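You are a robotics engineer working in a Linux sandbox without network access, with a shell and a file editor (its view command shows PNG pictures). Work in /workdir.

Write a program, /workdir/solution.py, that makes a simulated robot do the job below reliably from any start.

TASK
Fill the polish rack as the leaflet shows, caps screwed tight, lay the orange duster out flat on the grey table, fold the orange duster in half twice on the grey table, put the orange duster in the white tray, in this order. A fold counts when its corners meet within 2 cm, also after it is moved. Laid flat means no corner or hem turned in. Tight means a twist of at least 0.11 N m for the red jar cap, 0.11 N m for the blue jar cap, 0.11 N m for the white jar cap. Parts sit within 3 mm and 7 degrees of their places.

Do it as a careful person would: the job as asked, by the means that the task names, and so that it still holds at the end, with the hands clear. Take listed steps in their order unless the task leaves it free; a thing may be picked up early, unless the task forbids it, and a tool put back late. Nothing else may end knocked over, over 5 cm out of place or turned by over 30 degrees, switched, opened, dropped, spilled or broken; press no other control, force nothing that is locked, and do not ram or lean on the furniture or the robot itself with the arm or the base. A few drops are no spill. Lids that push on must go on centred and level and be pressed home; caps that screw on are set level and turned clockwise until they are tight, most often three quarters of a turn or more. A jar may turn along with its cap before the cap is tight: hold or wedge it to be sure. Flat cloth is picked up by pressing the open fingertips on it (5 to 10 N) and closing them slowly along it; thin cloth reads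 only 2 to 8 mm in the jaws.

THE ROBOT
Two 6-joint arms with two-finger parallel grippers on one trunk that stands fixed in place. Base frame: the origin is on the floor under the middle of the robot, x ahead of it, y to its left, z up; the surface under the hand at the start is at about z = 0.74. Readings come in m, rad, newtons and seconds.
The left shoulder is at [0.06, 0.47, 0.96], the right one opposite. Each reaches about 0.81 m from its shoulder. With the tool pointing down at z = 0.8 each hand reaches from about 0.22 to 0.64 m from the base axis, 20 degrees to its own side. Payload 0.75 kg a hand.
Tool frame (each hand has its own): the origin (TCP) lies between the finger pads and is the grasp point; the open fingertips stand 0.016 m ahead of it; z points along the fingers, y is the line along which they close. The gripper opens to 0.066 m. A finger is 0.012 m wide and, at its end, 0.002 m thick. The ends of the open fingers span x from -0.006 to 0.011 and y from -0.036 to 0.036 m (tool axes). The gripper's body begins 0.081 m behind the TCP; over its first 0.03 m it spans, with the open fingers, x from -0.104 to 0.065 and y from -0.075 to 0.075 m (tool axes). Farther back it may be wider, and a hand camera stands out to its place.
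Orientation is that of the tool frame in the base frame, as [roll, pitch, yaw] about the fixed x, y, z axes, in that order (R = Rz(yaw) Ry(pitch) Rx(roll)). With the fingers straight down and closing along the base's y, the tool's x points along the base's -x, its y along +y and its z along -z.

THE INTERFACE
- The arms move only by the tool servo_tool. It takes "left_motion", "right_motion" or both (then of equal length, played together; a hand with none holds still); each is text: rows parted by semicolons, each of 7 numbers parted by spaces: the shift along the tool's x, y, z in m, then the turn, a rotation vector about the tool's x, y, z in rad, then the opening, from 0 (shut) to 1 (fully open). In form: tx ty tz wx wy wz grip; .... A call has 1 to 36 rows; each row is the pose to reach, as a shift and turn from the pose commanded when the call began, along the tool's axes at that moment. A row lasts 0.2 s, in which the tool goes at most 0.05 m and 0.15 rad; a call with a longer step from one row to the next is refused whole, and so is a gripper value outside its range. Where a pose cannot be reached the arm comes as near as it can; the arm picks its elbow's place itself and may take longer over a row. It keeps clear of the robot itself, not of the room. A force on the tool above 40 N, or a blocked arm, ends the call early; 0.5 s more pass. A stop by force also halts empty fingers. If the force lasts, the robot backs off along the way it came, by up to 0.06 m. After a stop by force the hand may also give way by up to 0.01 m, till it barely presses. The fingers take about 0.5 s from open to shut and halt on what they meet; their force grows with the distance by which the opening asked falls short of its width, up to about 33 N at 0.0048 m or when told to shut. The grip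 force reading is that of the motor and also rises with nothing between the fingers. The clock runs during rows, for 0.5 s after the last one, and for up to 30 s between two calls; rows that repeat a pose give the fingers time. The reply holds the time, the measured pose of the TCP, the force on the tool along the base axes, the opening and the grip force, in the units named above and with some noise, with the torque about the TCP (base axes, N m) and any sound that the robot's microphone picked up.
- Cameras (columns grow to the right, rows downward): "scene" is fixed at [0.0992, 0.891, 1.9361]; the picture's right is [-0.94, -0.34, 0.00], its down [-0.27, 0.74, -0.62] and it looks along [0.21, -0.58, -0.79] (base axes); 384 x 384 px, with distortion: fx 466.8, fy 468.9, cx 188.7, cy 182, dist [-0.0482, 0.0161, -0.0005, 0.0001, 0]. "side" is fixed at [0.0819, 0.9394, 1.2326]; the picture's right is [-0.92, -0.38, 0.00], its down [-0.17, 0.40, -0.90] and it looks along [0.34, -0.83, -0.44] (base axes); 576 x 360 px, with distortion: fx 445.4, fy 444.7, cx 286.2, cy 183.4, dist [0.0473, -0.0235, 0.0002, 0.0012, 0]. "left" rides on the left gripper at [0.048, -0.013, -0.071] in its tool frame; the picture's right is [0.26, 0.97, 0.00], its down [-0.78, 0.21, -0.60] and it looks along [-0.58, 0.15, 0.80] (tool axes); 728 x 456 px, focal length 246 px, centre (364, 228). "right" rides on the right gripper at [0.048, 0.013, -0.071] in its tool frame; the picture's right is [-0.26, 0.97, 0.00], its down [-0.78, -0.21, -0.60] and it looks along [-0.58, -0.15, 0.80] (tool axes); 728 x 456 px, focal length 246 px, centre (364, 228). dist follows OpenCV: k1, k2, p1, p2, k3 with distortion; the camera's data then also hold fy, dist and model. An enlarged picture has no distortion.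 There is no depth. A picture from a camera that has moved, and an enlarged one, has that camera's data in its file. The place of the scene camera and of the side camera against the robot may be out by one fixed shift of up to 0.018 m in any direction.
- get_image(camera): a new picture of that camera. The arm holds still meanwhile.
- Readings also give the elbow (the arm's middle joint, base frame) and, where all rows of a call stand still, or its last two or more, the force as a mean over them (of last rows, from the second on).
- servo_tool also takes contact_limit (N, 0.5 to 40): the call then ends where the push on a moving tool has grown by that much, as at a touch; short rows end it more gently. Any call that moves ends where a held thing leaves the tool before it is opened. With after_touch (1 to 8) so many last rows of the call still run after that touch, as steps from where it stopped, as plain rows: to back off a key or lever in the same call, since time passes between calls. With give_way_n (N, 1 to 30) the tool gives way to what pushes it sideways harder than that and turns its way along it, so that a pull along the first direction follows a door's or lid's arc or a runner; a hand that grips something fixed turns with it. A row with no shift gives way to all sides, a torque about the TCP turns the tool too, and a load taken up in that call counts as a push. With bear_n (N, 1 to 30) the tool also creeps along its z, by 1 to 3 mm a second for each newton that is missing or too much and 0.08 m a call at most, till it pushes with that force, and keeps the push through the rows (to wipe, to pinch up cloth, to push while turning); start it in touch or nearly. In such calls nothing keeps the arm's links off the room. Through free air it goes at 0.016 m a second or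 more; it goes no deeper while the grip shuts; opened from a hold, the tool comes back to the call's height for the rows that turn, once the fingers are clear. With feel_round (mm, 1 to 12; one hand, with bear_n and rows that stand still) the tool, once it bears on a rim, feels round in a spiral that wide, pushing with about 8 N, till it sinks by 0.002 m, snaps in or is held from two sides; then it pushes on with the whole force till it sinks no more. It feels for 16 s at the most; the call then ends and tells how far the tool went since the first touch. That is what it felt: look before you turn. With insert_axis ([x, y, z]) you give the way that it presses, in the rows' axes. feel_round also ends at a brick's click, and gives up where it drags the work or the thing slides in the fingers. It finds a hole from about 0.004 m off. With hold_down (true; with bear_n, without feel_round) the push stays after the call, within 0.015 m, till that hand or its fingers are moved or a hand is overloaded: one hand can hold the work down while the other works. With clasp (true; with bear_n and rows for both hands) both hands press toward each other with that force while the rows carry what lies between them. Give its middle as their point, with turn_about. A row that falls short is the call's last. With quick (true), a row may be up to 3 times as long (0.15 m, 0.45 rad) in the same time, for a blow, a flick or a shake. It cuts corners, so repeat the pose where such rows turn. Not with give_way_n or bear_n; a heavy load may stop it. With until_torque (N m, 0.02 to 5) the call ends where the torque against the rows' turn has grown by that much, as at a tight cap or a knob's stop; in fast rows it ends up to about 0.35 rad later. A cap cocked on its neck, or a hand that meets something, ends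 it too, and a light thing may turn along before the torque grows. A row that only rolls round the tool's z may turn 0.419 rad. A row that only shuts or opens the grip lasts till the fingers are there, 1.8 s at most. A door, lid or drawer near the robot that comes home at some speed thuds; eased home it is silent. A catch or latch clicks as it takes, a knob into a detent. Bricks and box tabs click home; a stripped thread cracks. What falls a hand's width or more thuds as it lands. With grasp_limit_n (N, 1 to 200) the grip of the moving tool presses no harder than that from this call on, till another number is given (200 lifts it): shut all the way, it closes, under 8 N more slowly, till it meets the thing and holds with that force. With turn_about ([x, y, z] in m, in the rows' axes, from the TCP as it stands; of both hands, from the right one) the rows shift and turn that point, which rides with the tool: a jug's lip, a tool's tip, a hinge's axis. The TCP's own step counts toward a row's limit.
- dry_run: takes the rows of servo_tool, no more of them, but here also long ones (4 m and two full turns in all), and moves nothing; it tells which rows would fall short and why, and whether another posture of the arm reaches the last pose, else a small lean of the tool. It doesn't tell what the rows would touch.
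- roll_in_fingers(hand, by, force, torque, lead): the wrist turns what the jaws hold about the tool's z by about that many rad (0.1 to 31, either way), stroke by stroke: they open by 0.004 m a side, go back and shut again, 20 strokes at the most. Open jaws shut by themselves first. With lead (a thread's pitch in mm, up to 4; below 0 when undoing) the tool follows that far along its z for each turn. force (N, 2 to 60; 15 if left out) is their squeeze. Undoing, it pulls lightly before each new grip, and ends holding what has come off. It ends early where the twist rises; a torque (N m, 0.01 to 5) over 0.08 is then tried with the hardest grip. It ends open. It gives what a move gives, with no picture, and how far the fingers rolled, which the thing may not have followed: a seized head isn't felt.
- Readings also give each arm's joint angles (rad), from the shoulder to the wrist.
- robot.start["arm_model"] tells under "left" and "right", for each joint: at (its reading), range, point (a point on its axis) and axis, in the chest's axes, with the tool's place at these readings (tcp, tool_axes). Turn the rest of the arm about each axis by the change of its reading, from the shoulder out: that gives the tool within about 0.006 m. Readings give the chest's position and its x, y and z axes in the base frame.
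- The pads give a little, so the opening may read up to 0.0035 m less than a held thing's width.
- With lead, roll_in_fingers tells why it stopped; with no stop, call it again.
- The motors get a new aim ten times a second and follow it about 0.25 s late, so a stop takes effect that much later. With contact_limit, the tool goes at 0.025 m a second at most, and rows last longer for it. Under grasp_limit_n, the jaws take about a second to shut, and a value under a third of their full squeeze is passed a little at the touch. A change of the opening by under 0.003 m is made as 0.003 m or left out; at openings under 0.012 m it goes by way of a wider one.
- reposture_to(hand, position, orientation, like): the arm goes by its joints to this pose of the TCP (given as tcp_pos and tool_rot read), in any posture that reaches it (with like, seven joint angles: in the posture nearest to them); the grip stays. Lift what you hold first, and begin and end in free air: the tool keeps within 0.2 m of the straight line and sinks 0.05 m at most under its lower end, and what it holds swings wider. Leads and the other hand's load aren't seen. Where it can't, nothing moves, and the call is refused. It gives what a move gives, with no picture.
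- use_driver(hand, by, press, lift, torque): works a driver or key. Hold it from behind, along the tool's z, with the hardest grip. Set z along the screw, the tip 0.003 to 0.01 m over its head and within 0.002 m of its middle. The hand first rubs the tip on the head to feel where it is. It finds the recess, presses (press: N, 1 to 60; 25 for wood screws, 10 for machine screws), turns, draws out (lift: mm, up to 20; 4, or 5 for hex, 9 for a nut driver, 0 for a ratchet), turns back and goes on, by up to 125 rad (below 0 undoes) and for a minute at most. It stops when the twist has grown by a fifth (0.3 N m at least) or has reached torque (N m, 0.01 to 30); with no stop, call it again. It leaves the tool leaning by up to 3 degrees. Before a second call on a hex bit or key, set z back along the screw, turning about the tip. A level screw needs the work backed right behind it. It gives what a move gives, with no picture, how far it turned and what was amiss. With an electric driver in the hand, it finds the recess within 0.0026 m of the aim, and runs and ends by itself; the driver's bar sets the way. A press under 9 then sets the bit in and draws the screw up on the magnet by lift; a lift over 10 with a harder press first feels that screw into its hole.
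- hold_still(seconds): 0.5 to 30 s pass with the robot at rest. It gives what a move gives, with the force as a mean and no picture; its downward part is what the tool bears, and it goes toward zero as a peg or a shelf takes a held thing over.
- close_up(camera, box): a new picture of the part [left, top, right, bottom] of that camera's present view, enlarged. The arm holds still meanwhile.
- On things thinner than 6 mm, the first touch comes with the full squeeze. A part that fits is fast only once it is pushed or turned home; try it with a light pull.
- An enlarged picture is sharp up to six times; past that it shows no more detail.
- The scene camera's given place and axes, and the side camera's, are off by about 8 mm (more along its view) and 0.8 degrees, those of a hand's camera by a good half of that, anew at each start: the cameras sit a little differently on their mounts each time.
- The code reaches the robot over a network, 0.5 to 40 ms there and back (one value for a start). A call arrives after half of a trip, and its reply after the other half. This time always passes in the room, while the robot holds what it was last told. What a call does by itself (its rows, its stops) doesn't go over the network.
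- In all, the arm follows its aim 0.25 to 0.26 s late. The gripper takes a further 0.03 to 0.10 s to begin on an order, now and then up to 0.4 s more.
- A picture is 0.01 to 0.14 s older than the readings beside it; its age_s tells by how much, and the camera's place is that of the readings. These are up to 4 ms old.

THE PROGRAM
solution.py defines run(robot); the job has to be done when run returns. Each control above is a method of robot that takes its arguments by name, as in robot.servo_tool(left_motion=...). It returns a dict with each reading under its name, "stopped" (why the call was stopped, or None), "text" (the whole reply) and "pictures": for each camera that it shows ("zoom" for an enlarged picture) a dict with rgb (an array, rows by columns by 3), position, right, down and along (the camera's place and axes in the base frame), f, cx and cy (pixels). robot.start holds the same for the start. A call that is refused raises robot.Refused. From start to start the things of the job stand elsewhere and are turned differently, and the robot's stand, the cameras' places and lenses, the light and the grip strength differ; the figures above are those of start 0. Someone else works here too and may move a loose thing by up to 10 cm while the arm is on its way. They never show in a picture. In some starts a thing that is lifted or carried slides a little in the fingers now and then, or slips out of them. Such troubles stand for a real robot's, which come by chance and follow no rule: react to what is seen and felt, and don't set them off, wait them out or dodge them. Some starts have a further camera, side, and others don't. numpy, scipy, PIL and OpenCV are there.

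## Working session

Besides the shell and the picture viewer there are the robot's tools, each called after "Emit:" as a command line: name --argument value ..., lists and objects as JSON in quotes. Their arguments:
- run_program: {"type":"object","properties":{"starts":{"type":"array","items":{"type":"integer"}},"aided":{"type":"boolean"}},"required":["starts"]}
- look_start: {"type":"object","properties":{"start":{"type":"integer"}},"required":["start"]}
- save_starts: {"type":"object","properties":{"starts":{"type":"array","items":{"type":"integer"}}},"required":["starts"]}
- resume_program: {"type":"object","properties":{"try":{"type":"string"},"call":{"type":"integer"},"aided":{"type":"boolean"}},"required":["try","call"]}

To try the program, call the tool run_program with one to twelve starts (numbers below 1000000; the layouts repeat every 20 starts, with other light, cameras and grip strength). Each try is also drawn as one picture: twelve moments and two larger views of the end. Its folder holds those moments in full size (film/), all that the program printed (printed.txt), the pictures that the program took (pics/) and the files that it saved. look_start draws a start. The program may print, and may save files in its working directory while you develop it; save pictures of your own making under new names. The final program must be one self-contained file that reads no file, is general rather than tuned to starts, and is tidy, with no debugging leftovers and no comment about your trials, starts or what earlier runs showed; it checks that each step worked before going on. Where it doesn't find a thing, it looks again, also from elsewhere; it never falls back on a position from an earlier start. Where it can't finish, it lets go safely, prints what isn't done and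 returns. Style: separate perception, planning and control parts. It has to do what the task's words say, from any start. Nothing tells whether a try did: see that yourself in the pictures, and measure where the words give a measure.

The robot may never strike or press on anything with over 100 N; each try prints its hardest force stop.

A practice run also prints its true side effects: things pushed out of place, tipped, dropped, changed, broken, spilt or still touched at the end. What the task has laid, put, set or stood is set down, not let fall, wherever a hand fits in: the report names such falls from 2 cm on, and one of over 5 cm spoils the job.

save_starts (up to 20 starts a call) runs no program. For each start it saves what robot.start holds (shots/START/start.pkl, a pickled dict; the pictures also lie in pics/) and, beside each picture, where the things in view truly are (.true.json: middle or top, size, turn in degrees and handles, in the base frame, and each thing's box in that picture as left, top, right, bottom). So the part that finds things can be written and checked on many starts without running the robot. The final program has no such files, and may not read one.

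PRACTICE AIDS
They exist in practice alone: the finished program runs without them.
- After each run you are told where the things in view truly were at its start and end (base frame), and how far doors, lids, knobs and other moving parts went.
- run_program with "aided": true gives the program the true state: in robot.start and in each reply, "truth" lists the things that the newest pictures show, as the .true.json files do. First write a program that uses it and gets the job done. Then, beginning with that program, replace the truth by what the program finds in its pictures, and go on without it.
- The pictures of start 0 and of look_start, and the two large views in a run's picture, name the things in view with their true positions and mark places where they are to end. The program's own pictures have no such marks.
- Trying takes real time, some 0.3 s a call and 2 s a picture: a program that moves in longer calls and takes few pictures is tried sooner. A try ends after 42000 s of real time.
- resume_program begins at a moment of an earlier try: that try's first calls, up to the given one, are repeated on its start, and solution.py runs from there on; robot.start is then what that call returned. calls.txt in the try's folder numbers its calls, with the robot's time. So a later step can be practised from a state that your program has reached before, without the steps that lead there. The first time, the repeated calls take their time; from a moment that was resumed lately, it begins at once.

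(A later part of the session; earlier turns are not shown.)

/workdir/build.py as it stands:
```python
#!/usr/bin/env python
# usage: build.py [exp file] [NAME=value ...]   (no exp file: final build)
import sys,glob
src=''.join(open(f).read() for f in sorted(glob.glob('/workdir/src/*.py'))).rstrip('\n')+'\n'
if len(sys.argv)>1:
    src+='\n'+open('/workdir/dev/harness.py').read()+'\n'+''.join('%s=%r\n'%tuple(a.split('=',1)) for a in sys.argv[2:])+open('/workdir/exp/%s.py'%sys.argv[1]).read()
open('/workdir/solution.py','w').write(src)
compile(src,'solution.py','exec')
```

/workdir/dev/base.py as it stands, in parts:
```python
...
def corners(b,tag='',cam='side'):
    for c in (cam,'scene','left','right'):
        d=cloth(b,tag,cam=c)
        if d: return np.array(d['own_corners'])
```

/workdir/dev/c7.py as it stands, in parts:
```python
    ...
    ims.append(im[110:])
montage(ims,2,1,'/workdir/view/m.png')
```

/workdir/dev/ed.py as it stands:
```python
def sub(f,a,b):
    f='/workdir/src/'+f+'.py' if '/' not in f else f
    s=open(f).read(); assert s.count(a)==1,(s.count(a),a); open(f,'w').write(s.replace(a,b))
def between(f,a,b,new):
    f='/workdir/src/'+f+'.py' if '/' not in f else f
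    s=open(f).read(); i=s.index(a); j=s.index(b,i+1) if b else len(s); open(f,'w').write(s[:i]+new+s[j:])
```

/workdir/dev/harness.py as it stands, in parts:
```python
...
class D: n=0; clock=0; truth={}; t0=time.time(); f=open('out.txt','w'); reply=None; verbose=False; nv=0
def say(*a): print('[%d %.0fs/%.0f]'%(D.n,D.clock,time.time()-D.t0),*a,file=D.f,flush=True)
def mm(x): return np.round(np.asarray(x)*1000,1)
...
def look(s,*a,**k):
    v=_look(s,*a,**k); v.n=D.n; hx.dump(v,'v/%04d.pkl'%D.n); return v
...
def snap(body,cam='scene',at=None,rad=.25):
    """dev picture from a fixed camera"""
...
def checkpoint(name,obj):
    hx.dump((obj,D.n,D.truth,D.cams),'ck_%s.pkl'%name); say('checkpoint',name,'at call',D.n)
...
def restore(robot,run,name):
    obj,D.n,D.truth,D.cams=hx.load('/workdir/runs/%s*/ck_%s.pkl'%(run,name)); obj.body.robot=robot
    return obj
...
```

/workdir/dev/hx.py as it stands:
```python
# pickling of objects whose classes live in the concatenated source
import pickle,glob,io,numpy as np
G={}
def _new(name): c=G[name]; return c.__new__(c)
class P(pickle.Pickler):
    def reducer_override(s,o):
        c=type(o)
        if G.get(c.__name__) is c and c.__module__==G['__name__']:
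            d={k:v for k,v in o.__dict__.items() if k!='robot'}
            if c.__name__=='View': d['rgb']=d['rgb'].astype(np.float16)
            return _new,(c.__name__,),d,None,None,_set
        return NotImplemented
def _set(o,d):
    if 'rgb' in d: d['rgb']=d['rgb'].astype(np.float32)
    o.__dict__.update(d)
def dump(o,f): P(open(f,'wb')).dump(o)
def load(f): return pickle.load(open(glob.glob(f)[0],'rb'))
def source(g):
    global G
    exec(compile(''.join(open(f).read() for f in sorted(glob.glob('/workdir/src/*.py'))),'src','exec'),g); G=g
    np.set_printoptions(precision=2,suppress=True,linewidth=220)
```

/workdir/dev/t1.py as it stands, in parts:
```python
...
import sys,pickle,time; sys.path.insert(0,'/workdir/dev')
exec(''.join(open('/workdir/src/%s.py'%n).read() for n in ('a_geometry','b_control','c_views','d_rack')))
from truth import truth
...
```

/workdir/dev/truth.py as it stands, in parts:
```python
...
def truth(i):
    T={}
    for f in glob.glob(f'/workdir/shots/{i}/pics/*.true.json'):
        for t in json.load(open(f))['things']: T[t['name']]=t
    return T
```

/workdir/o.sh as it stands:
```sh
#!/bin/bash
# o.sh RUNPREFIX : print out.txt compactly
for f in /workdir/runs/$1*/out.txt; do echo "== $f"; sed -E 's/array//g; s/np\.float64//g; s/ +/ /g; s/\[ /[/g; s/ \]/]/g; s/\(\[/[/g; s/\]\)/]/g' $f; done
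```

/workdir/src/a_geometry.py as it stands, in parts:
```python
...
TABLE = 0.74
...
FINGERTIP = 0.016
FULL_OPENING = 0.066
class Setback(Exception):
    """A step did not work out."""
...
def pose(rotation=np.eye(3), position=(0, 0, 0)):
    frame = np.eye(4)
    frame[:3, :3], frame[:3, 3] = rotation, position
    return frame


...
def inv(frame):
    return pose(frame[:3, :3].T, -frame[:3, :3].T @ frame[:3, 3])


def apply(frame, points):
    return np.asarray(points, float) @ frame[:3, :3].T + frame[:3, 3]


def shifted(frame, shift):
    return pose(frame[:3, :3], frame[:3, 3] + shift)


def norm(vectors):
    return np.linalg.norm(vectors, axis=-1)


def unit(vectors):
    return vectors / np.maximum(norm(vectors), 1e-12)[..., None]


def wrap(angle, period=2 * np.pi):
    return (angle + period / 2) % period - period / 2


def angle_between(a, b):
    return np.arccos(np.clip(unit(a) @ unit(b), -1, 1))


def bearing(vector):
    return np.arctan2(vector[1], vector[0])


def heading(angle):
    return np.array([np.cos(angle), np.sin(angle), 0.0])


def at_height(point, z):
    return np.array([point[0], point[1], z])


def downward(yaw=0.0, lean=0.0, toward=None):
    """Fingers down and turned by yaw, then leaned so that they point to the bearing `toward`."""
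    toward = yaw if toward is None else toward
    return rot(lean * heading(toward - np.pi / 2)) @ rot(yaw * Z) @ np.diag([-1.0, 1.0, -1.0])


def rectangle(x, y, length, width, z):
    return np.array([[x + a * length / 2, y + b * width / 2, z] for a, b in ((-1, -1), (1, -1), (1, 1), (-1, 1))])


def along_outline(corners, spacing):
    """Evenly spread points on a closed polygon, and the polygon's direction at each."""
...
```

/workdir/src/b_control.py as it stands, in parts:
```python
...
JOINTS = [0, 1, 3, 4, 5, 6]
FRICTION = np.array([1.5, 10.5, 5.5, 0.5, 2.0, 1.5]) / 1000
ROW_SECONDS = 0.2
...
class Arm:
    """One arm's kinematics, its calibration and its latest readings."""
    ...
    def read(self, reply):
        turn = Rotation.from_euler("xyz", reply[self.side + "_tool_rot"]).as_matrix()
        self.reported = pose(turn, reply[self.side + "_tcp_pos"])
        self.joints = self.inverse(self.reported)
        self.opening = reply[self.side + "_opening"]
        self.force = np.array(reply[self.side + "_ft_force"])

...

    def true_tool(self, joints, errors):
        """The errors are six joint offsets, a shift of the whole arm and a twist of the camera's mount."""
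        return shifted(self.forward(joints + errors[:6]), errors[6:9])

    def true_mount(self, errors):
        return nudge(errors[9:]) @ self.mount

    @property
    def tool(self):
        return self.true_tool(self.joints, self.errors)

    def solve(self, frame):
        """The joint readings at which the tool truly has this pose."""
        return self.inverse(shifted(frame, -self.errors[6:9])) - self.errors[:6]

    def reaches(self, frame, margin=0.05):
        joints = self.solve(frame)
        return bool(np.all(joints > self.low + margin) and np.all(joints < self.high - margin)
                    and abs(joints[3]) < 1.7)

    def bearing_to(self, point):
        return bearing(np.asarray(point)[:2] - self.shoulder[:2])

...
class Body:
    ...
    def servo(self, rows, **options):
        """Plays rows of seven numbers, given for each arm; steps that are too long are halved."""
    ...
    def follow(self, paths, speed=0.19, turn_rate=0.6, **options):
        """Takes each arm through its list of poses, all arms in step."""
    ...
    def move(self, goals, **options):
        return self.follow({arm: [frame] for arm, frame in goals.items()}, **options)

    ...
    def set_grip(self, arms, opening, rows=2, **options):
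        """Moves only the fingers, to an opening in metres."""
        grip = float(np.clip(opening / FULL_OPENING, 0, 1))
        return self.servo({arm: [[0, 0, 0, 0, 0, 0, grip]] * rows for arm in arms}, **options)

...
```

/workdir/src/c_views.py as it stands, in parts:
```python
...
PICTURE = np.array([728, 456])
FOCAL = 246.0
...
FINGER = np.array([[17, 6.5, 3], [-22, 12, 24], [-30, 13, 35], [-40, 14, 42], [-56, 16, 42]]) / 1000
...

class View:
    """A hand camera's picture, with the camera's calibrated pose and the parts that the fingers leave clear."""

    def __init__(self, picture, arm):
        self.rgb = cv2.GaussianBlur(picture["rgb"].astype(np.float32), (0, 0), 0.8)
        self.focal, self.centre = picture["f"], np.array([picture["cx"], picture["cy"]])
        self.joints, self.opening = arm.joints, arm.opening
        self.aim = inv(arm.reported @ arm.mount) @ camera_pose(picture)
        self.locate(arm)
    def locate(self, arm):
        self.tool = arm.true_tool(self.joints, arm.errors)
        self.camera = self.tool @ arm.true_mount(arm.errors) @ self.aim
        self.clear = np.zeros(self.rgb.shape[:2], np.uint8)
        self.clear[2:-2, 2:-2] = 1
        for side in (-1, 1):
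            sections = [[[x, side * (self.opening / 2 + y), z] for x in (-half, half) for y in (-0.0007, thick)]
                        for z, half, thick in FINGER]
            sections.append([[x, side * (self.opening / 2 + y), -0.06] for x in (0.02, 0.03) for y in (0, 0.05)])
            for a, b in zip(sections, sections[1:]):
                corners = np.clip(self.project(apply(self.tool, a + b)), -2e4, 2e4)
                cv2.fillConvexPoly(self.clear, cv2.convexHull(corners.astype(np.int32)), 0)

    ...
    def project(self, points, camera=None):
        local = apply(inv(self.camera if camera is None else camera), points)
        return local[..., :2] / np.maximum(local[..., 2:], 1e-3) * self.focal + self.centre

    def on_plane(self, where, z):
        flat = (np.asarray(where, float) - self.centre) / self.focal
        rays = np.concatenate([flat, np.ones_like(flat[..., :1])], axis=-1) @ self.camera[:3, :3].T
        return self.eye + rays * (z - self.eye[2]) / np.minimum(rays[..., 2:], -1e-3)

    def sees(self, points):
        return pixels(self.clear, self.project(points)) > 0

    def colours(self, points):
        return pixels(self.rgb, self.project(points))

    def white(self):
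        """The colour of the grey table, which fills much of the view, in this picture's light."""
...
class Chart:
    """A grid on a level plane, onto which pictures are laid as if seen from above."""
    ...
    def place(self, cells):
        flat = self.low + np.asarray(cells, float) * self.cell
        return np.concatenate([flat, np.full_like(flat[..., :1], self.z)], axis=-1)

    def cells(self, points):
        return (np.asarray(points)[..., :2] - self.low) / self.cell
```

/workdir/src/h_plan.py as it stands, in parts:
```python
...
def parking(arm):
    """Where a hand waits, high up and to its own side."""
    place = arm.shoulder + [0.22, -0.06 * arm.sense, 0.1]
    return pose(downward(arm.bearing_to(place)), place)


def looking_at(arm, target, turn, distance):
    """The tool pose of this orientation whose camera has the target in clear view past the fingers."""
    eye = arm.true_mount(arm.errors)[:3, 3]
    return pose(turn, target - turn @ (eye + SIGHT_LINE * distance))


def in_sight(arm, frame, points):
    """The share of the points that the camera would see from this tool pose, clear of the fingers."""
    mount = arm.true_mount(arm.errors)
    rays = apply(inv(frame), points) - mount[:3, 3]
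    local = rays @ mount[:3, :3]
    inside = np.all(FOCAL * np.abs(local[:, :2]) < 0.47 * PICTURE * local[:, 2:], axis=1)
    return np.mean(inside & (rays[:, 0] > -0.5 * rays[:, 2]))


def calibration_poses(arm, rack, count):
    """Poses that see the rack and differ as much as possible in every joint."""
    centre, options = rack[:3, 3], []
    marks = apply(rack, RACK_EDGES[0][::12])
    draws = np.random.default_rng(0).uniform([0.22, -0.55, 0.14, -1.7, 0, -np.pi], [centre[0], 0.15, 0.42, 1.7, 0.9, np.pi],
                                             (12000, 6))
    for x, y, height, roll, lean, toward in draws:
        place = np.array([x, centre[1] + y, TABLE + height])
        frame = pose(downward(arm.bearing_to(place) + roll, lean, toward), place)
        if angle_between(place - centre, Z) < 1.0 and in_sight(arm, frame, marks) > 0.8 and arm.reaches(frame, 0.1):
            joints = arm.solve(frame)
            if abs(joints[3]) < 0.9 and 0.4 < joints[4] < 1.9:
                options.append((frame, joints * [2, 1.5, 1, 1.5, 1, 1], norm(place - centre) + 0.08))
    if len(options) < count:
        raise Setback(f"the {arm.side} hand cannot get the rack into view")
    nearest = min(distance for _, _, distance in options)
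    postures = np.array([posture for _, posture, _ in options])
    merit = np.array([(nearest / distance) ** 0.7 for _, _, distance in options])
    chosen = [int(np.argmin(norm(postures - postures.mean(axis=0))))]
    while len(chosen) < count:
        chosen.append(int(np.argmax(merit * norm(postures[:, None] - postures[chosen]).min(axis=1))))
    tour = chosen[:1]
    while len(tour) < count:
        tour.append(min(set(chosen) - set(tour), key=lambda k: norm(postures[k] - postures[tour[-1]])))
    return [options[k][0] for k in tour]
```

```bash
cd /workdir/dev; cat > t3.py <<'E'
import hx; hx.source(globals())
np.set_printoptions(precision=1)
R=hx.load('/workdir/runs/013*/r.pkl')
for i,(r,d,tag,qc,q,T,F) in enumerate(R):
    if r==.42: continue
    print(r,'%3d'%(d*1000),tag[:1],np.round((qc[0]-q[0])*1000).astype(int),'dq',np.round((q[0]-R[i-1][4][0])*1000).astype(int),(T[0][:3,3]-R[i-1][5][0][:3,3])*1000,F[0][2])
E
python t3.py | sed -E 's/ +/ /g'
```

```text
0.28 -30 [ 6 -23 -11 -2 17 5] dq [ -1 -923 1490 15 -520 -6] [-264.6 109.3 -20.7] -4.7
0.28 0 [ 6 -21 -7 -1 13 5] dq [ 0 -2 -4 0 4 0] [ 0.5 -0.1 1.4] -5.0
0.28 0 [ 6 -21 -6 -1 12 5] dq [ 0 0 -1 0 1 0] [ 0.2 -0.1 0.2] -5.7
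0.28 0 [ 7 -22 -5 -1 11 5] dq [ 0 0 -1 0 1 0] [0.2 0. 0.2] -5.4
0.28 0 [ 5 -21 -6 -1 13 3] dq [ 1 -1 1 -1 -2 2] [ 0.1 -0.3 0. ] -4.6
0.28 0 h [ 7 -21 -5 -3 12 6] dq [-2 0 -1 2 1 -3] [0.3 0. 0.4] -3.9
0.28 0 h [ 7 -19 -5 -2 13 4] dq [ 0 -1 0 -1 -1 2] [0.2 0.1 0.3] -4.5
0.28 0 h [ 7 -20 -3 -2 12 4] dq [ 0 0 -2 0 1 0] [ 0.3 -0.1 0.3] -4.2
0.28 4 [ 7 -11 4 -1 6 2] dq [ 1 -1 1 -1 -9 1] [ 1.4 -0.7 0.1] 1.0
0.28 4 [ 6 -5 8 0 6 1] dq [ 1 1 3 -1 -15 1] [ 1.6 -0.7 -1.3] 3.8
0.28 4 [7 0 9 0 3 4] dq [ -1 2 6 1 -12 -3] [ 0.1 0.1 -2.2] 3.5
0.28 4 [ 7 -2 8 0 7 4] dq [ 0 9 8 -1 -19 0] [ 0.5 0. -4.7] 3.9
0.28 4 [9 0 8 0 5 6] dq [ -1 6 8 1 -12 -2] [-0.6 0.5 -3.7] 3.9
0.28 4 [10 1 7 -2 7 9] dq [ -2 7 8 1 -17 -2] [ 0.3 0.1 -3.9] 4.1
0.28 4 [8 2 6 0 6 7] dq [ 3 7 8 -2 -14 1] [-0.7 -0.1 -3.9] 3.7
0.28 4 [8 4 8 1 2 7] dq [ 0 7 5 0 -11 0] [ 0.1 0. -3. ] 3.3
0.28 4 [9 2 8 0 4 5] dq [ 0 11 6 0 -17 2] [ 0.3 -0.1 -4.6] 3.6
0.28 4 [ 7 3 11 1 -1 4] dq [ 1 7 3 0 -10 1] [ 0.2 -0.5 -2.8] 3.9
0.28 0 [ 7 3 10 1 1 4] dq [ 0 0 2 0 -2 0] [-0.3 0. -0.4] 4.1
0.28 0 [ 8 2 10 0 0 6] dq [-1 1 0 1 1 -2] [-0.1 0.3 -0.3] 3.2
0.28 -4 [ 7 -6 2 1 14 4] dq [ 1 -1 2 -2 1 2] [-0.7 0.3 -0.1] -0.7
0.28 -4 [ 8 -15 -4 0 13 6] dq [-1 0 -1 1 16 -3] [-2.8 1.1 0.2] -3.4
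0.28 -4 [ 9 -24 -5 -1 13 8] dq [-1 0 -5 1 15 -2] [-1. 0.6 1.2] -6.1
0.28 -4 [ 8 -23 -9 -2 15 7] dq [ 1 -9 -3 0 13 1] [-0.7 0. 3.2] -7.0
0.28 -4 [ 8 -24 -10 -2 17 7] dq [ 0 -8 -6 0 14 0] [0. 0. 3.6] -5.7
0.28 -4 [ 8 -26 -8 -2 16 7] dq [-1 -6 -9 0 15 0] [ 0.9 -0.1 4. ] -5.3
0.28 -4 [ 8 -23 -10 -1 17 6] dq [ 0 -10 -4 -1 14 1] [-0.4 0.2 4. ] -6.1
0.28 -4 [ 10 -25 -8 -2 15 8] dq [ -2 -6 -10 1 17 -2] [0.5 0.1 4. ] -5.9
0.28 -4 [ 8 -25 -8 -2 15 7] dq [ 1 -7 -8 0 15 2] [ 0.1 -0.5 4.1] -6.1
0.28 -4 [ 8 -23 -8 -2 13 7] dq [ 0 -9 -8 0 17 -1] [-0.1 0. 4.6] -5.8
0.56 -30 [ 1 -6 20 0 -7 -2] dq [ -2 504 -916 1 382 -4] [128.4 -53.1 17.5] -3.5
0.56 0 [ 1 -7 24 0 -9 -2] dq [ 0 1 -3 0 2 0] [ 0.1 -0.1 0.5] -3.1
0.56 0 [ 1 -6 23 0 -10 -2] dq [ 0 -1 1 0 0 0] [-0.2 0. 0.3] -3.9
0.56 0 [ 1 -4 19 0 -6 -1] dq [ 0 -2 4 -1 -4 -1] [ 0. -0.1 0. ] -1.5
0.56 0 [ 1 -5 20 0 -6 -1] dq [ 0 1 -1 0 0 0] [0.1 0. 0. ] -3.2
0.56 0 h [ 0 -5 20 0 -7 -1] dq [0 0 0 0 0 0] [ 0. -0.1 0. ] -1.6
0.56 0 h [ 0 -6 22 0 -7 -1] dq [ 0 1 -2 0 1 0] [ 0.1 -0.1 0. ] -1.4
0.56 0 h [ 0 -6 22 0 -7 -2] dq [0 0 0 0 0 0] [ 0. -0.1 -0.1] -1.7
0.56 4 [ 0 -8 35 -1 -16 -3] dq [ 0 2 0 1 -4 1] [ 0.7 -0.6 -1. ] 3.5
0.56 4 [ 0 -4 27 0 -10 -3] dq [ 0 -3 21 -1 -19 0] [ 0. 0.1 -4.4] 4.0
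0.56 4 [ 1 -6 31 0 -12 -2] dq [ -1 2 8 0 -11 -1] [ 0.5 0.1 -3.8] 2.9
0.56 4 [ 0 -7 34 0 -14 -3] dq [ 0 2 8 0 -10 0] [ 0.3 -0.3 -3.7] 3.1
0.56 4 [ 1 -8 32 -1 -12 -2] dq [ -1 3 13 1 -14 -1] [ 0.1 0.2 -5.5] 3.8
0.56 4 [ 0 -7 28 0 -12 -2] dq [ 1 0 15 -1 -12 0] [-0.7 0. -4.4] 3.6
0.56 4 [ 0 -6 27 0 -12 -2] dq [ 0 1 11 0 -12 0] [ 0. 0. -3.7] 3.5
0.56 4 [ 1 -4 27 -1 -11 -2] dq [ 0 0 10 1 -13 0] [ 0.4 -0.1 -3. ] 3.7
0.56 4 [ 0 0 21 0 -7 -2] dq [ 0 -1 15 -1 -16 0] [-0.1 0.1 -3.8] 4.0
0.56 4 [ 1 -5 28 -1 -12 -2] dq [ 0 7 2 1 -6 0] [ 0.5 -0.2 -4.2] 2.2
0.56 0 [ 0 -5 28 1 -12 -3] dq [ 1 1 0 -2 0 1] [-0.1 0. -0.4] 2.3
0.56 0 [ 0 -6 29 0 -14 -2] dq [ 0 1 -1 1 2 -1] [-0.2 0.1 -0.2] 1.5
0.56 -4 [ 0 -9 20 -1 -4 -1] dq [0 0 0 1 2 0] [-0.3 0.1 -0.1] -1.6
0.56 -4 [ -1 -11 25 1 -7 -3] dq [ 1 0 -14 -2 15 1] [ 0. -0.3 4.2] -1.4
0.56 -4 [ 0 -13 17 0 0 -3] dq [ 0 0 -2 1 4 1] [-0.5 0.1 0.4] -0.4
0.56 -4 [ -1 -13 16 1 -2 -4] dq [ 0 -1 -9 -1 13 0] [-0.5 0.3 3.6] -2.9
0.56 -4 [ 0 -15 17 0 -3 -3] dq [ -1 1 -11 1 14 -1] [-0.2 0.3 3.1] -2.7
0.56 -4 [ -1 -17 16 1 -4 -3] dq [ 1 1 -11 -1 13 0] [-0.4 -0.1 2.9] -3.1
0.56 -4 [ -1 -18 15 0 -4 -3] dq [ 0 0 -10 1 12 0] [-0.3 0. 3.1] -2.4
0.56 -4 [ -1 -17 12 1 -2 -3] dq [ 0 -2 -9 -1 11 0] [-0.3 0.1 3.6] -3.5
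0.56 -4 [ -1 -18 11 1 0 -3] dq [ 0 0 -11 0 11 0] [0.1 0.2 3.3] -3.4
0.56 -4 [ -1 -17 15 0 -4 -3] dq [ 0 -1 -17 1 17 0] [-0.1 -0.1 5.4] -4.5
```

```bash
cd /workdir
python - <<'E'
import sys; sys.path.insert(0,'dev')
from ed import *
sub('b_control','[1.5, 10.5, 5.5, 0.5, 2.0, 1.5]','[2.0, 12.0, 7.0, 0.5, 3.5, 2.0]')
sub('h_plan','''def calibration_poses(''','''def vantage(arm, points, side=None):
    """A pose from which the camera sees the points, from as near and as steeply above as it can."""
    centre, best = np.mean(points, axis=0), (-np.inf, None)
    home = arm.bearing_to(centre)
    for lean, swing, roll, distance in itertools.product(np.arange(-0.3, 0.8, 0.15), (-0.7, 0, 0.7), (-1.5, -0.75, 0, 0.75, 1.5),
                                                         (0.17, 0.22, 0.28, 0.35, 0.42, 0.5)):
        frame = looking_at(arm, centre, downward(home + roll, lean, home + swing), distance)
        if frame[2, 3] < TABLE + 0.11 or frame[0, 3] < 0.2 or not arm.reaches(frame):
            continue
        eye = apply(frame, arm.mount[:3, 3])
        merit = 4 * in_sight(arm, frame, points) - 0.6 * angle_between(eye - centre, Z) - distance - 0.04 * abs(roll)
        if side is not None:
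            merit += min(0.4, unit(eye - centre) @ side)
        best = max(best, (merit, frame), key=lambda option: option[0])
    if best[1] is None:
        raise Setback(f"the {arm.side} hand cannot get a view of {np.round(centre, 2)}")
    return best[1]


def calibration_poses(''')
sub('h_plan','1.7, 0.9, np.pi]','1.7, steepest, np.pi]')
sub('h_plan','''    draws =''','''    steepest = 0.45 if norm(centre - arm.shoulder) < 0.7 else 0.8
    draws =''')
E
cat > src/g_cloth.py <<'E'
# ======================================================================================
# Perception: the duster
# ======================================================================================

SIDE = 0.27
THICKNESS = 0.004


def orangeness(colours, white):
    """Above zero for the duster's colour, below it for everything else."""
    red, green, blue = np.moveaxis(colours / white + 0.01, -1, 0)
    return np.minimum.reduce([np.log(red / blue) - 0.9, 3 * (np.log(red / green) - 0.4), np.log(green / blue) + 0.1])


class Spread:
    """The duster's outline, as far as all the views agree on it."""

    def __init__(self, views, z=TABLE + THICKNESS):
        self.chart = chart = Chart((0.15, -0.7), (0.85, 0.6), z, 0.0015)
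        seen = np.array([view.sees(chart.points) for view in views])
        orange = np.array([orangeness(view.colours(chart.points), view.white()) > 0 for view in views]) & seen
        mask = (orange.any(axis=0) & (orange == seen).all(axis=0)).astype(np.uint8)
        mask = cv2.morphologyEx(cv2.morphologyEx(mask, cv2.MORPH_CLOSE, np.ones((3, 3))), cv2.MORPH_OPEN, np.ones((3, 3)))
        contours, _ = cv2.findContours(mask, cv2.RETR_EXTERNAL, cv2.CHAIN_APPROX_NONE)
        contour = max(contours, key=cv2.contourArea, default=np.zeros((1, 1, 2), np.int32))
        self.area = cv2.contourArea(contour) * chart.cell ** 2
        self.outline = chart.place(contour[:, 0])
        self.mask = cv2.drawContours(np.zeros_like(mask), [contour], -1, 1, cv2.FILLED)
        self.centre = chart.points[self.mask > 0].mean(axis=0)
        blind = cv2.dilate((~seen.any(axis=0)).astype(np.uint8), np.ones((7, 7)))
        self.unseen = self.outline[blind[contour[:, 0, 1], contour[:, 0, 0]] > 0]
        self.corners = chart.place(cv2.approxPolyDP(contour, 0.006 / chart.cell, True)[:, 0])


E
cat >> dev/harness.py <<'E'
def cloth_truth():
    d=D.truth.get('orange duster',{}); return (mm(d.get('own_corners',0)).astype(int).tolist(),'top',d.get('top_z'),'open',d.get('lies_open'))
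def chart_png(views,sp=None,lo=(.22,-.3),hi=(.75,.35),z=TABLE+.004,marks=()):
    ch=Chart(lo,hi,z,.001); im=np.zeros(ch.points.shape,np.float32)
    for v in views[::-1]: s=v.sees(ch.points); im[s]=(v.colours(ch.points)/v.white()*170)[s]
    im=np.clip(im,0,255).astype(np.uint8)
    if sp is not None: cv2.polylines(im,[ch.cells(sp.corners).astype(np.int32)],True,(0,255,0))
    for c in D.truth.get('orange duster',{}).get('own_corners',[]): cv2.circle(im,tuple(int(x) for x in ch.cells(c)),3,(0,0,255),-1)
    for c in marks: cv2.circle(im,tuple(int(x) for x in ch.cells(c)),4,(255,0,255),-1)
    cv2.imwrite('v/%04dc.png'%D.n,im.transpose(1,0,2)[::-1,::-1,::-1])
E
cat > dev/sh.py <<'E'
# sh.py RUN cols height [from] [to] [kinds]: montage of v/*.png (+ views if 'v' in kinds)
import sys,glob,os; sys.path.insert(0,'/workdir/dev')
import hx; hx.source(globals())
run,cols,H=sys.argv[1],int(sys.argv[2]),int(sys.argv[3]); a=int(sys.argv[4]) if len(sys.argv)>4 else 0; b=int(sys.argv[5]) if len(sys.argv)>5 else 1e9; kinds=sys.argv[6] if len(sys.argv)>6 else 'pc'
ims=[]
for f in sorted(glob.glob('/workdir/runs/%s*/v/*'%run)):
    n=os.path.basename(f); k='v' if n.endswith('pkl') else 'p' if n[4]=='.' else n[4]
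    if not a<=int(n[:4])<=b or k not in kinds: continue
    im=hx.load(f).rgb[...,::-1].astype(np.uint8) if k=='v' else cv2.imread(f)
    im=cv2.resize(im,None,fx=H/im.shape[0],fy=H/im.shape[0],interpolation=cv2.INTER_AREA)[:H].copy()
    cv2.putText(im,f.split('/')[3].split('start')[1]+':'+n[:-4].lstrip('0'),(2,12),0,.45,(0,255,255)); ims.append(im)
rows=[np.hstack(ims[i:i+cols]) for i in range(0,len(ims),cols)]; W=max(r.shape[1] for r in rows)
cv2.imwrite('/workdir/view/m.png',np.vstack([np.pad(r,((0,0),(0,W-r.shape[1]),(0,0))) for r in rows])); print(len(ims),W,H*len(rows))
E
cat > exp/cl.py <<'E'
def leaning(arm,tip,yaw,lean=0,toward=None):
    """tool pose with its fingertips at tip"""
    for l in np.arange(lean,1.25,.03):
        R=downward(yaw,l,arm.bearing_to(tip) if toward is None else toward); T=pose(R,np.array(tip)-FINGERTIP*R[:,2])
        if arm.reaches(T): return T
    raise Setback('unreachable %s %s'%(arm.side,tip))
def near_yaw(arm,p,yaw): return arm.bearing_to(p)+wrap(yaw-arm.bearing_to(p),np.pi)
def pinch_pose(arm,p,closing):
    yaw=near_yaw(arm,p,bearing(closing)-np.pi/2); return leaning(arm,p,yaw,0,yaw)
def survey(body,centre,arms=None,r=.17,both=False):
    views=[]; pts=rectangle(centre[0],centre[1],2*r,2*r,TABLE); pts=np.vstack([pts,along_outline(pts,.08)[0]])
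    for arm in arms or body.arms[::-1]:
        other=body.arms[arm is body.left]
        body.move({arm:vantage(arm,pts),other:parking(other)},grip=1); views.append(body.look(arm)); sp=Spread(views)
        if not len(sp.unseen) and not both: break
    chart_png(views,sp); say('survey',len(views),'area %.2f'%(sp.area/SIDE**2),'unseen',len(sp.unseen),mm(sp.corners[:,:2]).astype(int).tolist(),'\n      truth',cloth_truth())
    return sp
def state(body,tag,arms): say(tag,[(a.side[0],mm(apply(a.tool,[0,0,FINGERTIP])),mm(a.opening),a.force) for a in arms])
def pinch(body,G,width=.04,force=7,rows=10,look=True):
    arms=list(G)
    body.move({a:shifted(G[a],.06*Z) for a in G},grip=width/FULL_OPENING)
    body.move({a:shifted(G[a],.02*Z) for a in G},speed=.1)
    body.move({a:shifted(G[a],.006*Z) for a in G},speed=.05); state(body,' above',arms)
    g=width/FULL_OPENING
    body.servo({a:[[0,0,0,0,0,0,g]]*5 for a in G},bear_n=force); state(body,' borne',arms)
    if look: [body.look(a,apply(a.tool,[0,0,.01]),.035) for a in G]
    body.servo({a:[[0,0,0,0,0,0,x] for x in [*np.linspace(g,0,rows+1)[1:],0,0]] for a in G},bear_n=force); state(body,' shut',arms)
    if look: [body.look(a,apply(a.tool,[0,0,.01]),.035) for a in G]
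    body.move({a:shifted(a.tool,.04*Z) for a in G},speed=.08); state(body,' lifted',arms)
    if look: [body.look(a,apply(a.tool,[0,0,.01]),.035) for a in G]
def drag(body,arm,x0,x1,y,h,yaw,lean=0):
    body.move({arm:leaning(arm,[x0,y,TABLE+h],yaw,lean)},rest=3); snap(body,'side',[x0,y,TABLE+h/2],.35)
    body.follow({arm:[leaning(arm,[x0+(x1-x0)*s,y,TABLE+.025+(h-.025)*(1-s)],yaw,lean) for s in np.linspace(0,1,7)[1:]]},speed=.15)
    body.set_grip([arm],.04); body.move({arm:shifted(arm.tool,.08*Z)})
E
cat > exp/x3.py <<'E'
exec(open('/workdir/exp/cl.py').read())
def run(robot):
    b=restore(robot,'012_start7','ready'); body=b.body; L,R=body.arms
    pts=rectangle(.42,-.33,.3,.3,TABLE); body.move({R:vantage(R,pts)}); v=body.look(R); sp=Spread([v],TABLE+.035); say(sp.centre*1000,sp.area,cloth_truth()); chart_png([v],sp,(.22,-.6),(.8,0),TABLE+.035)
    G=pinch_pose(R,at_height(sp.centre,TABLE+.025),heading(-.8))
    body.move({R:shifted(G,.08*Z)},grip=.8); body.move({R:G},speed=.06); state(body,'in',[R]); body.look(R)
    body.set_grip([R],0,4); state(body,'shut',[R]); body.look(R)
    body.move({R:leaning(R,at_height(sp.centre,TABLE+.38),.5)}); state(body,'up',[R])
    y=-.04
    drag(body,R,.36,.58,y,.36,.8)
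    sp=survey(body,[.5,y],both=True); checkpoint('first',b)
    K=np.array(D.truth['orange duster']['own_corners']); tip=sp.outline[np.argmin(sp.outline[:,0])]; k=K[np.argmin(norm(K-tip))]
    inward=unit(at_height(sp.centre-tip,0)); say('tip',mm(tip),mm(k))
    pinch(body,{R:pinch_pose(R,at_height(tip+.012*inward,TABLE+.004),inward)})
    body.move({R:leaning(R,[.45,y,TABLE+.41],.8)}); state(body,'up',[R])
    drag(body,R,.58,.37,y,.40,.8)
    sp=survey(body,[.5,y],both=True); checkpoint('second',b)
E
./build.py x3
```

```text
(no output)
```

Emit:
resume_program --try "012_start7" --call 46 --aided true

```text
start 7: the program ran to its end; ended at 156 s after 36 calls; force stops 0; side effects: none; picture: runs/014_start7/film.png
truly, at the start (base frame, m): coarse compound jar middle [0.485, 0.348, 0.773], turned -90.0 degrees; fine compound jar middle [0.485, 0.286, 0.773], turned -90.0 degrees; finish compound jar middle [0.492, 0.459, 0.771], turned 99.0 degrees; rough sanding block middle [0.45, 0.193, 0.774], turned -90.0 degrees; smooth sanding block middle [0.45, 0.239, 0.774], turned -90.0 degrees; red jar cap middle [0.415, 0.286, 0.753], turned 90.0 degrees; blue jar cap middle [0.406, 0.444, 0.753], turned -120.0 degrees; white jar cap middle [0.43, 0.389, 0.753], turned -86.0 degrees; orange duster middle [0.408, -0.352, 0.764], its own corners [[0.422, -0.334, 0.747], [0.479, -0.415, 0.75], [0.459, -0.319, 0.789], [0.319, -0.239, 0.782]], 32% lying open; grey table top [0.648, -0.005, 0.74], turned -90.0 degrees; linen tray top [0.708, -0.382, 0.744], turned -71.0 degrees; blue dish middle [0.435, -0.36, 0.755], turned -92.0 degrees; hard rubber board middle [0.51, 0.305, 0.743], turned -90.0 degrees
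truly, at the end (base frame, m): coarse compound jar middle [0.485, 0.348, 0.773], turned -90.0 degrees; fine compound jar middle [0.485, 0.286, 0.773], turned -90.0 degrees; finish compound jar middle [0.492, 0.459, 0.771], turned 99.0 degrees; rough sanding block middle [0.45, 0.193, 0.774], turned -90.0 degrees; smooth sanding block middle [0.45, 0.239, 0.774], turned -90.0 degrees; red jar cap middle [0.415, 0.286, 0.753], turned 90.0 degrees; blue jar cap middle [0.406, 0.444, 0.753], turned -120.0 degrees; white jar cap middle [0.43, 0.389, 0.753], turned -86.0 degrees; orange duster middle [0.469, -0.041, 0.754], its own corners [[0.537, 0.049, 0.746], [0.58, -0.085, 0.744], [0.501, 0.055, 0.746], [0.306, -0.032, 0.743]], 38% lying open; grey table top [0.648, -0.005, 0.74], turned -90.0 degrees; linen tray top [0.708, -0.382, 0.744], turned -71.0 degrees; beech polish rack middle [0.58, 0.305, 0.759], turned -90.0 degrees; hard rubber board middle [0.51, 0.305, 0.743], turned -90.0 degrees; blue dish middle [0.435, -0.36, 0.755], turned -92.0 degrees
```

```bash
cd /workdir; ./o.sh 014; python dev/sh.py 014 4 300 0 999 pcv
```

```text
== /workdir/runs/014_start7/out.txt
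[48 95s/84] [398.6 -350.4 775.] 0.01892475 [[422, -334, 747], [479, -415, 750], [459, -319, 789], [319, -239, 782]], 'top', 0.805, 'open', 0.32)
[50 100s/90] in [('r', [398.1, -351.8, 767.1], (53.0), [1.8, 1.2, 5.])]
[52 102s/102] shut [('r', [396.9, -352.2, 765.3], (7.1), [-0.1, -0.6, 2.3])]
[54 105s/115] up [('r', [397.9, -350.2, 1118.4], (6.2), [-7.9, -3.5, -7.5])]
[63 123s/177] survey 2 area 0.14 unseen 0 [[465, -128], [457, -113], [471, -106], [481, -71], [505, -68], [508, -34], [493, -46], [447, -53], [454, -28], [487, -1], [502, -8], [525, 3], [531, -7], [543, 11], [568, 8], [577, -50], [567, -67], [552, -74], [547, -55], [537, -83], [532, -68], [519, -62], [535, -115], [486, -142], [495, -100]] 
 truth [[479, -50, 743], [465, -114, 748], [621, 2, 744], [415, -70, 744]], 'top', 0.803, 'open', 0.27)
[63 123s/177] checkpoint first at call 63
[63 123s/177] tip [445.5 -50.5 744.] [479. -50. 743.]
[66 130s/190] above [('r', [456.8, -51.4, 750.4], (40.0), [-2.6, -4. , 4.9])]
[67 131s/199] borne [('r', [457.4, -50.4, 748.2], (39.7), [-4. , -4.6, 8.2])]
[69 135s/216] call servo_tool {'bear_n': 7} stopped in row 6 (right hand): the held thing left the tool; the commanded pose is now the measured one []
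[69 135s/216] shut [('r', [459.4, -48. , 747.], (14.6), [7.6, 7.9, 4.2])]
[71 136s/222] lifted [('r', [459. , -48.3, 785.5], (8.4), [0.5, -0.7, -4.6])]
[73 139s/233] up [('r', [448.4, -41.5, 1152.1], (8.1), [-6.9, -7.2, -7.7])]
[82 156s/275] survey 2 area 0.17 unseen 0 [[585, -74], [468, -112], [424, -64], [454, -65], [460, -50], [402, -31], [399, -14], [388, -17], [393, -32], [363, -26], [360, -11], [391, 3], [417, -1], [456, 18], [480, -4], [526, -14], [519, -34], [534, -37], [546, -55], [579, -59]] 
 truth [[537, 49, 746], [580, -85, 744], [501, 55, 746], [306, -32, 743]], 'top', 0.777, 'open', 0.38)
[82 156s/275] checkpoint second at call 82
15 1920 1200
```

View /workdir/view/m.png

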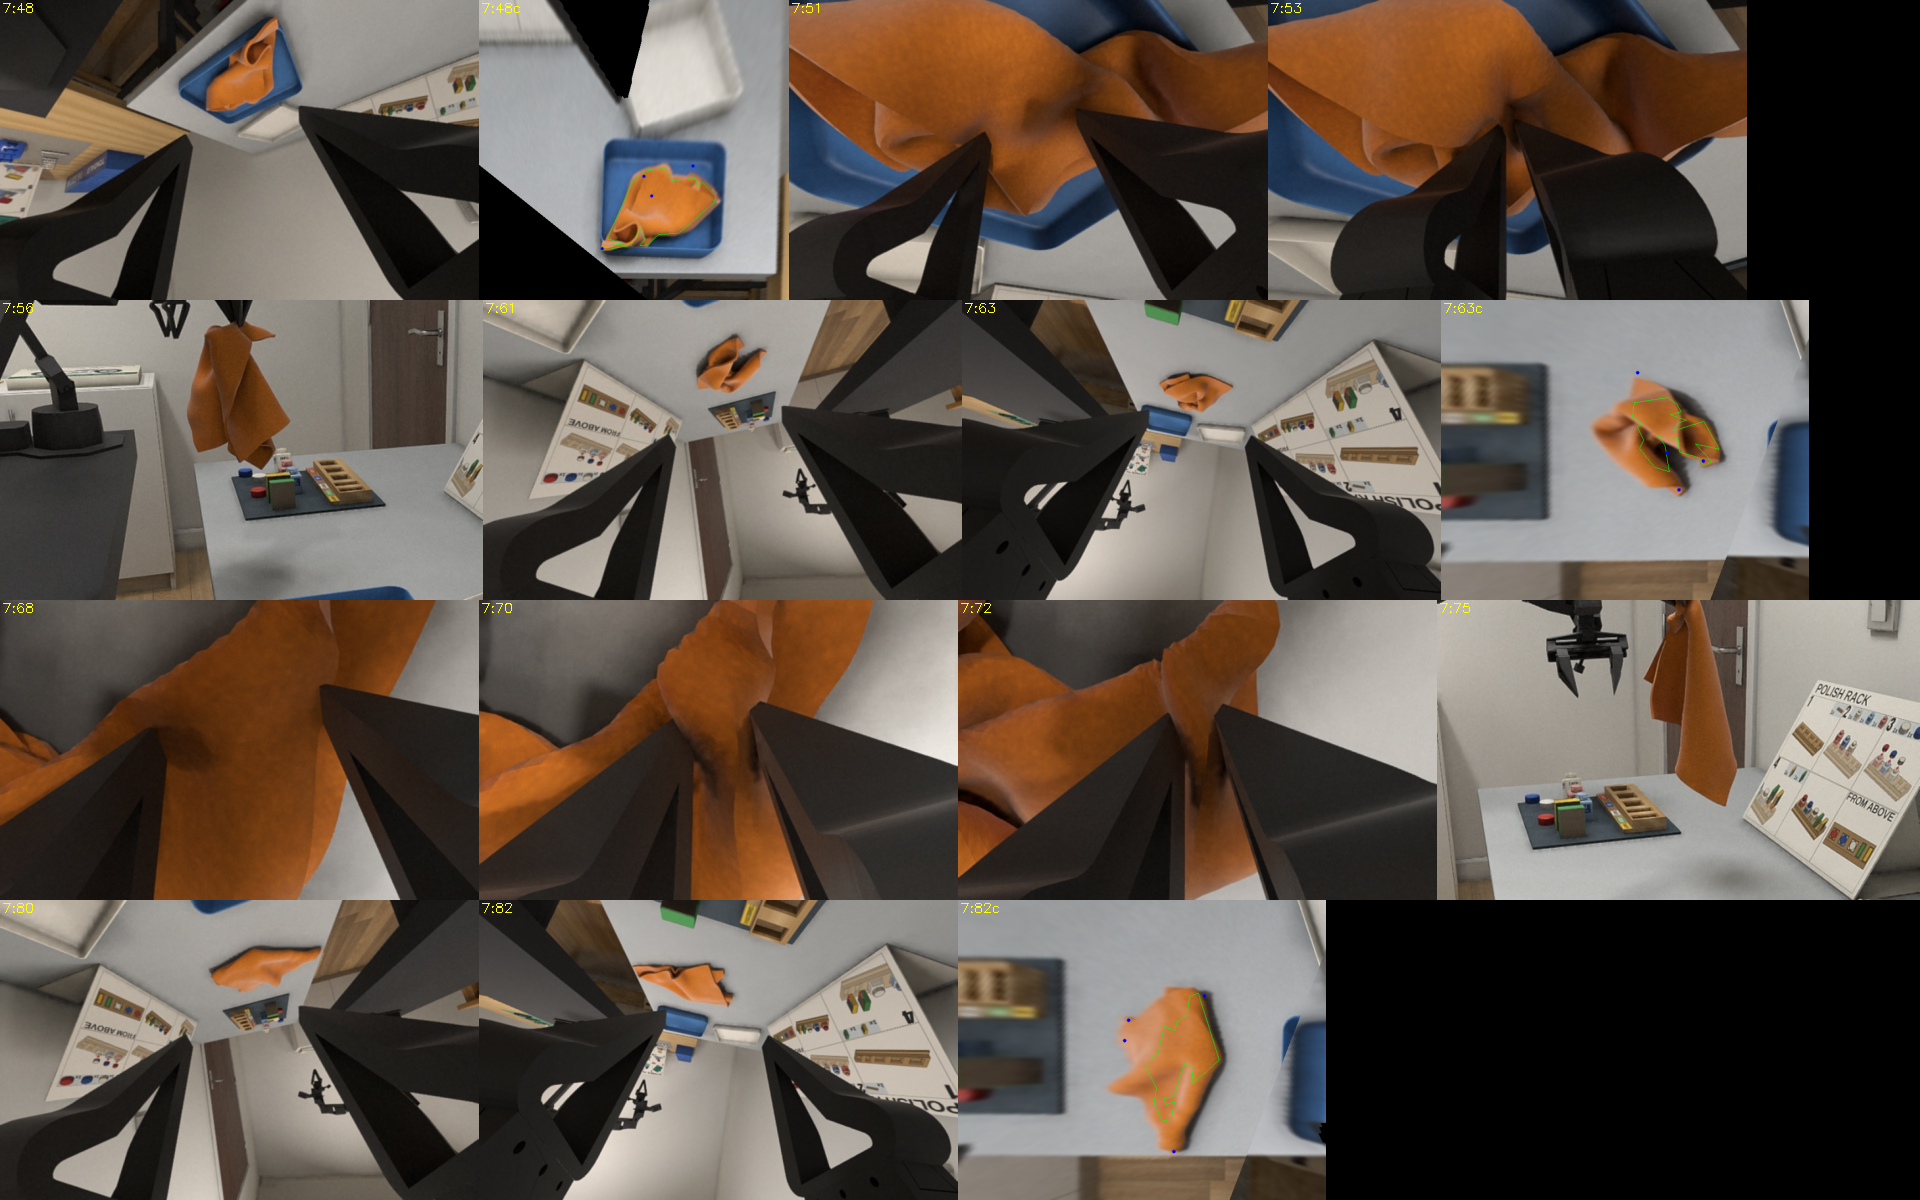

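```bash
cd /workdir
python - <<'E'
import sys; sys.path.insert(0,'dev')
from ed import *
between('c_views','''        self.clear = np.zeros(''','''    @property
    def eye''','''        self.clear = clear_of_fingers(inv(self.tool) @ self.camera, self.opening, self.focal, self.centre)

''')
sub('c_views','''class View:''','''def pinhole(camera, points, focal=FOCAL, centre=PICTURE / 2):
    local = apply(inv(camera), points)
    return local[..., :2] / np.maximum(local[..., 2:], 1e-3) * focal + centre


def clear_of_fingers(mount, opening, focal=FOCAL, centre=PICTURE / 2):
    """A mask of the pixels that the fingers leave clear."""
    clear = np.zeros(PICTURE[::-1], np.uint8)
    clear[2:-2, 2:-2] = 1
    for side in (-1, 1):
        sections = [[[x, side * (opening / 2 + y), z] for x in (-half, half) for y in (-0.0007, thick)]
                    for z, half, thick in FINGER]
        sections.append([[x, side * (opening / 2 + y), -0.06] for x in (0.02, 0.03) for y in (0, 0.05)])
        for a, b in zip(sections, sections[1:]):
            corners = np.clip(pinhole(mount, a + b, focal, centre), -2e4, 2e4)
            cv2.fillConvexPoly(clear, cv2.convexHull(corners.astype(np.int32)), 0)
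    return clear


class View:''')
between('c_views','''        local = apply(inv(self.camera if''','''    def on_plane''','''        return pinhole(self.camera if camera is None else camera, points, self.focal, self.centre)

''')
between('h_plan','def in_sight','def calibration_poses','''def sight_test(arm):
    """A function that tells which points the camera would see from a tool pose, past the open fingers."""
    mount = arm.true_mount(arm.errors)
    clear = cv2.erode(clear_of_fingers(mount, FULL_OPENING), np.ones((21, 21)))

    def in_sight(frame, points):
        columns, rows = np.clip(pinhole(frame @ mount, points), 0, PICTURE - 1).astype(int).T
        return clear[rows, columns] > 0

    return in_sight


def vantage(arm, points, side=None):
    """A pose from which the camera sees the points, from near by and steeply above, or from the given side."""
    centre, in_sight, options = np.mean(points, axis=0), sight_test(arm), []
    home = arm.bearing_to(centre)
    for lean, swing, roll, distance in itertools.product(np.arange(-0.3, 0.8, 0.12), (-0.8, 0, 0.8),
                                                         np.linspace(-1.6, 1.6, 9), (0.17, 0.22, 0.28, 0.35, 0.42)):
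        frame = looking_at(arm, centre, downward(home + roll, lean, home + swing), distance)
        if frame[2, 3] > TABLE + 0.11 and frame[0, 3] > 0.2 and arm.reaches(frame):
            rays = unit(apply(frame, arm.mount[:3, 3]) - points)
            steepness = rays[:, 2] if side is None else np.maximum(rays @ unit(Z + 0.6 * side), 0)
            options.append((np.mean(in_sight(frame, points) * steepness ** 1.5) - 0.4 * distance - 0.02 * abs(roll), frame))
    if not options:
        raise Setback(f"the {arm.side} hand cannot get a view of {np.round(centre, 2)}")
    return max(options, key=lambda option: option[0])[1]


''')
sub('h_plan','in_sight(arm, frame, marks) > 0.8','in_sight(frame, marks).mean() > 0.85')
sub('h_plan','centre, options = rack[:3, 3], []','centre, in_sight, options = rack[:3, 3], sight_test(arm), []')
sub('g_cloth','''np.minimum.reduce([np.log(red / blue) - 0.9, 3 * (np.log(red / green) - 0.4), np.log(green / blue) + 0.1])''','''np.minimum(np.log(red / green) - 0.31, np.log(green / blue) - 0.12)''')
E
cd dev; cat > t4.py <<'E'
import hx; hx.source(globals()); import pickle,glob
ims=[]
for n in (48,61,80,82):
    v=hx.load('/workdir/runs/014*/v/%04d.pkl'%n); m=orangeness(v.rgb,v.white())>0; im=v.rgb.astype(np.uint8).copy()
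    cv2.drawContours(im,cv2.findContours(m.astype(np.uint8),1,1)[0],-1,(0,255,0)); ims.append(im[:230,150:600])
for st in (0,3,4,8,9,13,16,19):
    S=pickle.load(open('/workdir/shots/%d/start.pkl'%st,'rb')); v=View(S['pictures']['right'],Arm('right',S)); m=orangeness(v.rgb,v.white())>0; im=v.rgb.astype(np.uint8).copy()
    cv2.drawContours(im,cv2.findContours(m.astype(np.uint8),1,1)[0],-1,(0,255,0)); ims.append(im[:230,278:728])
cv2.imwrite('/workdir/view/m.png',np.vstack([np.hstack(ims[i:i+4]) for i in (0,4,8)])[...,::-1])
E
python t4.py
```

```text
(no output)
```

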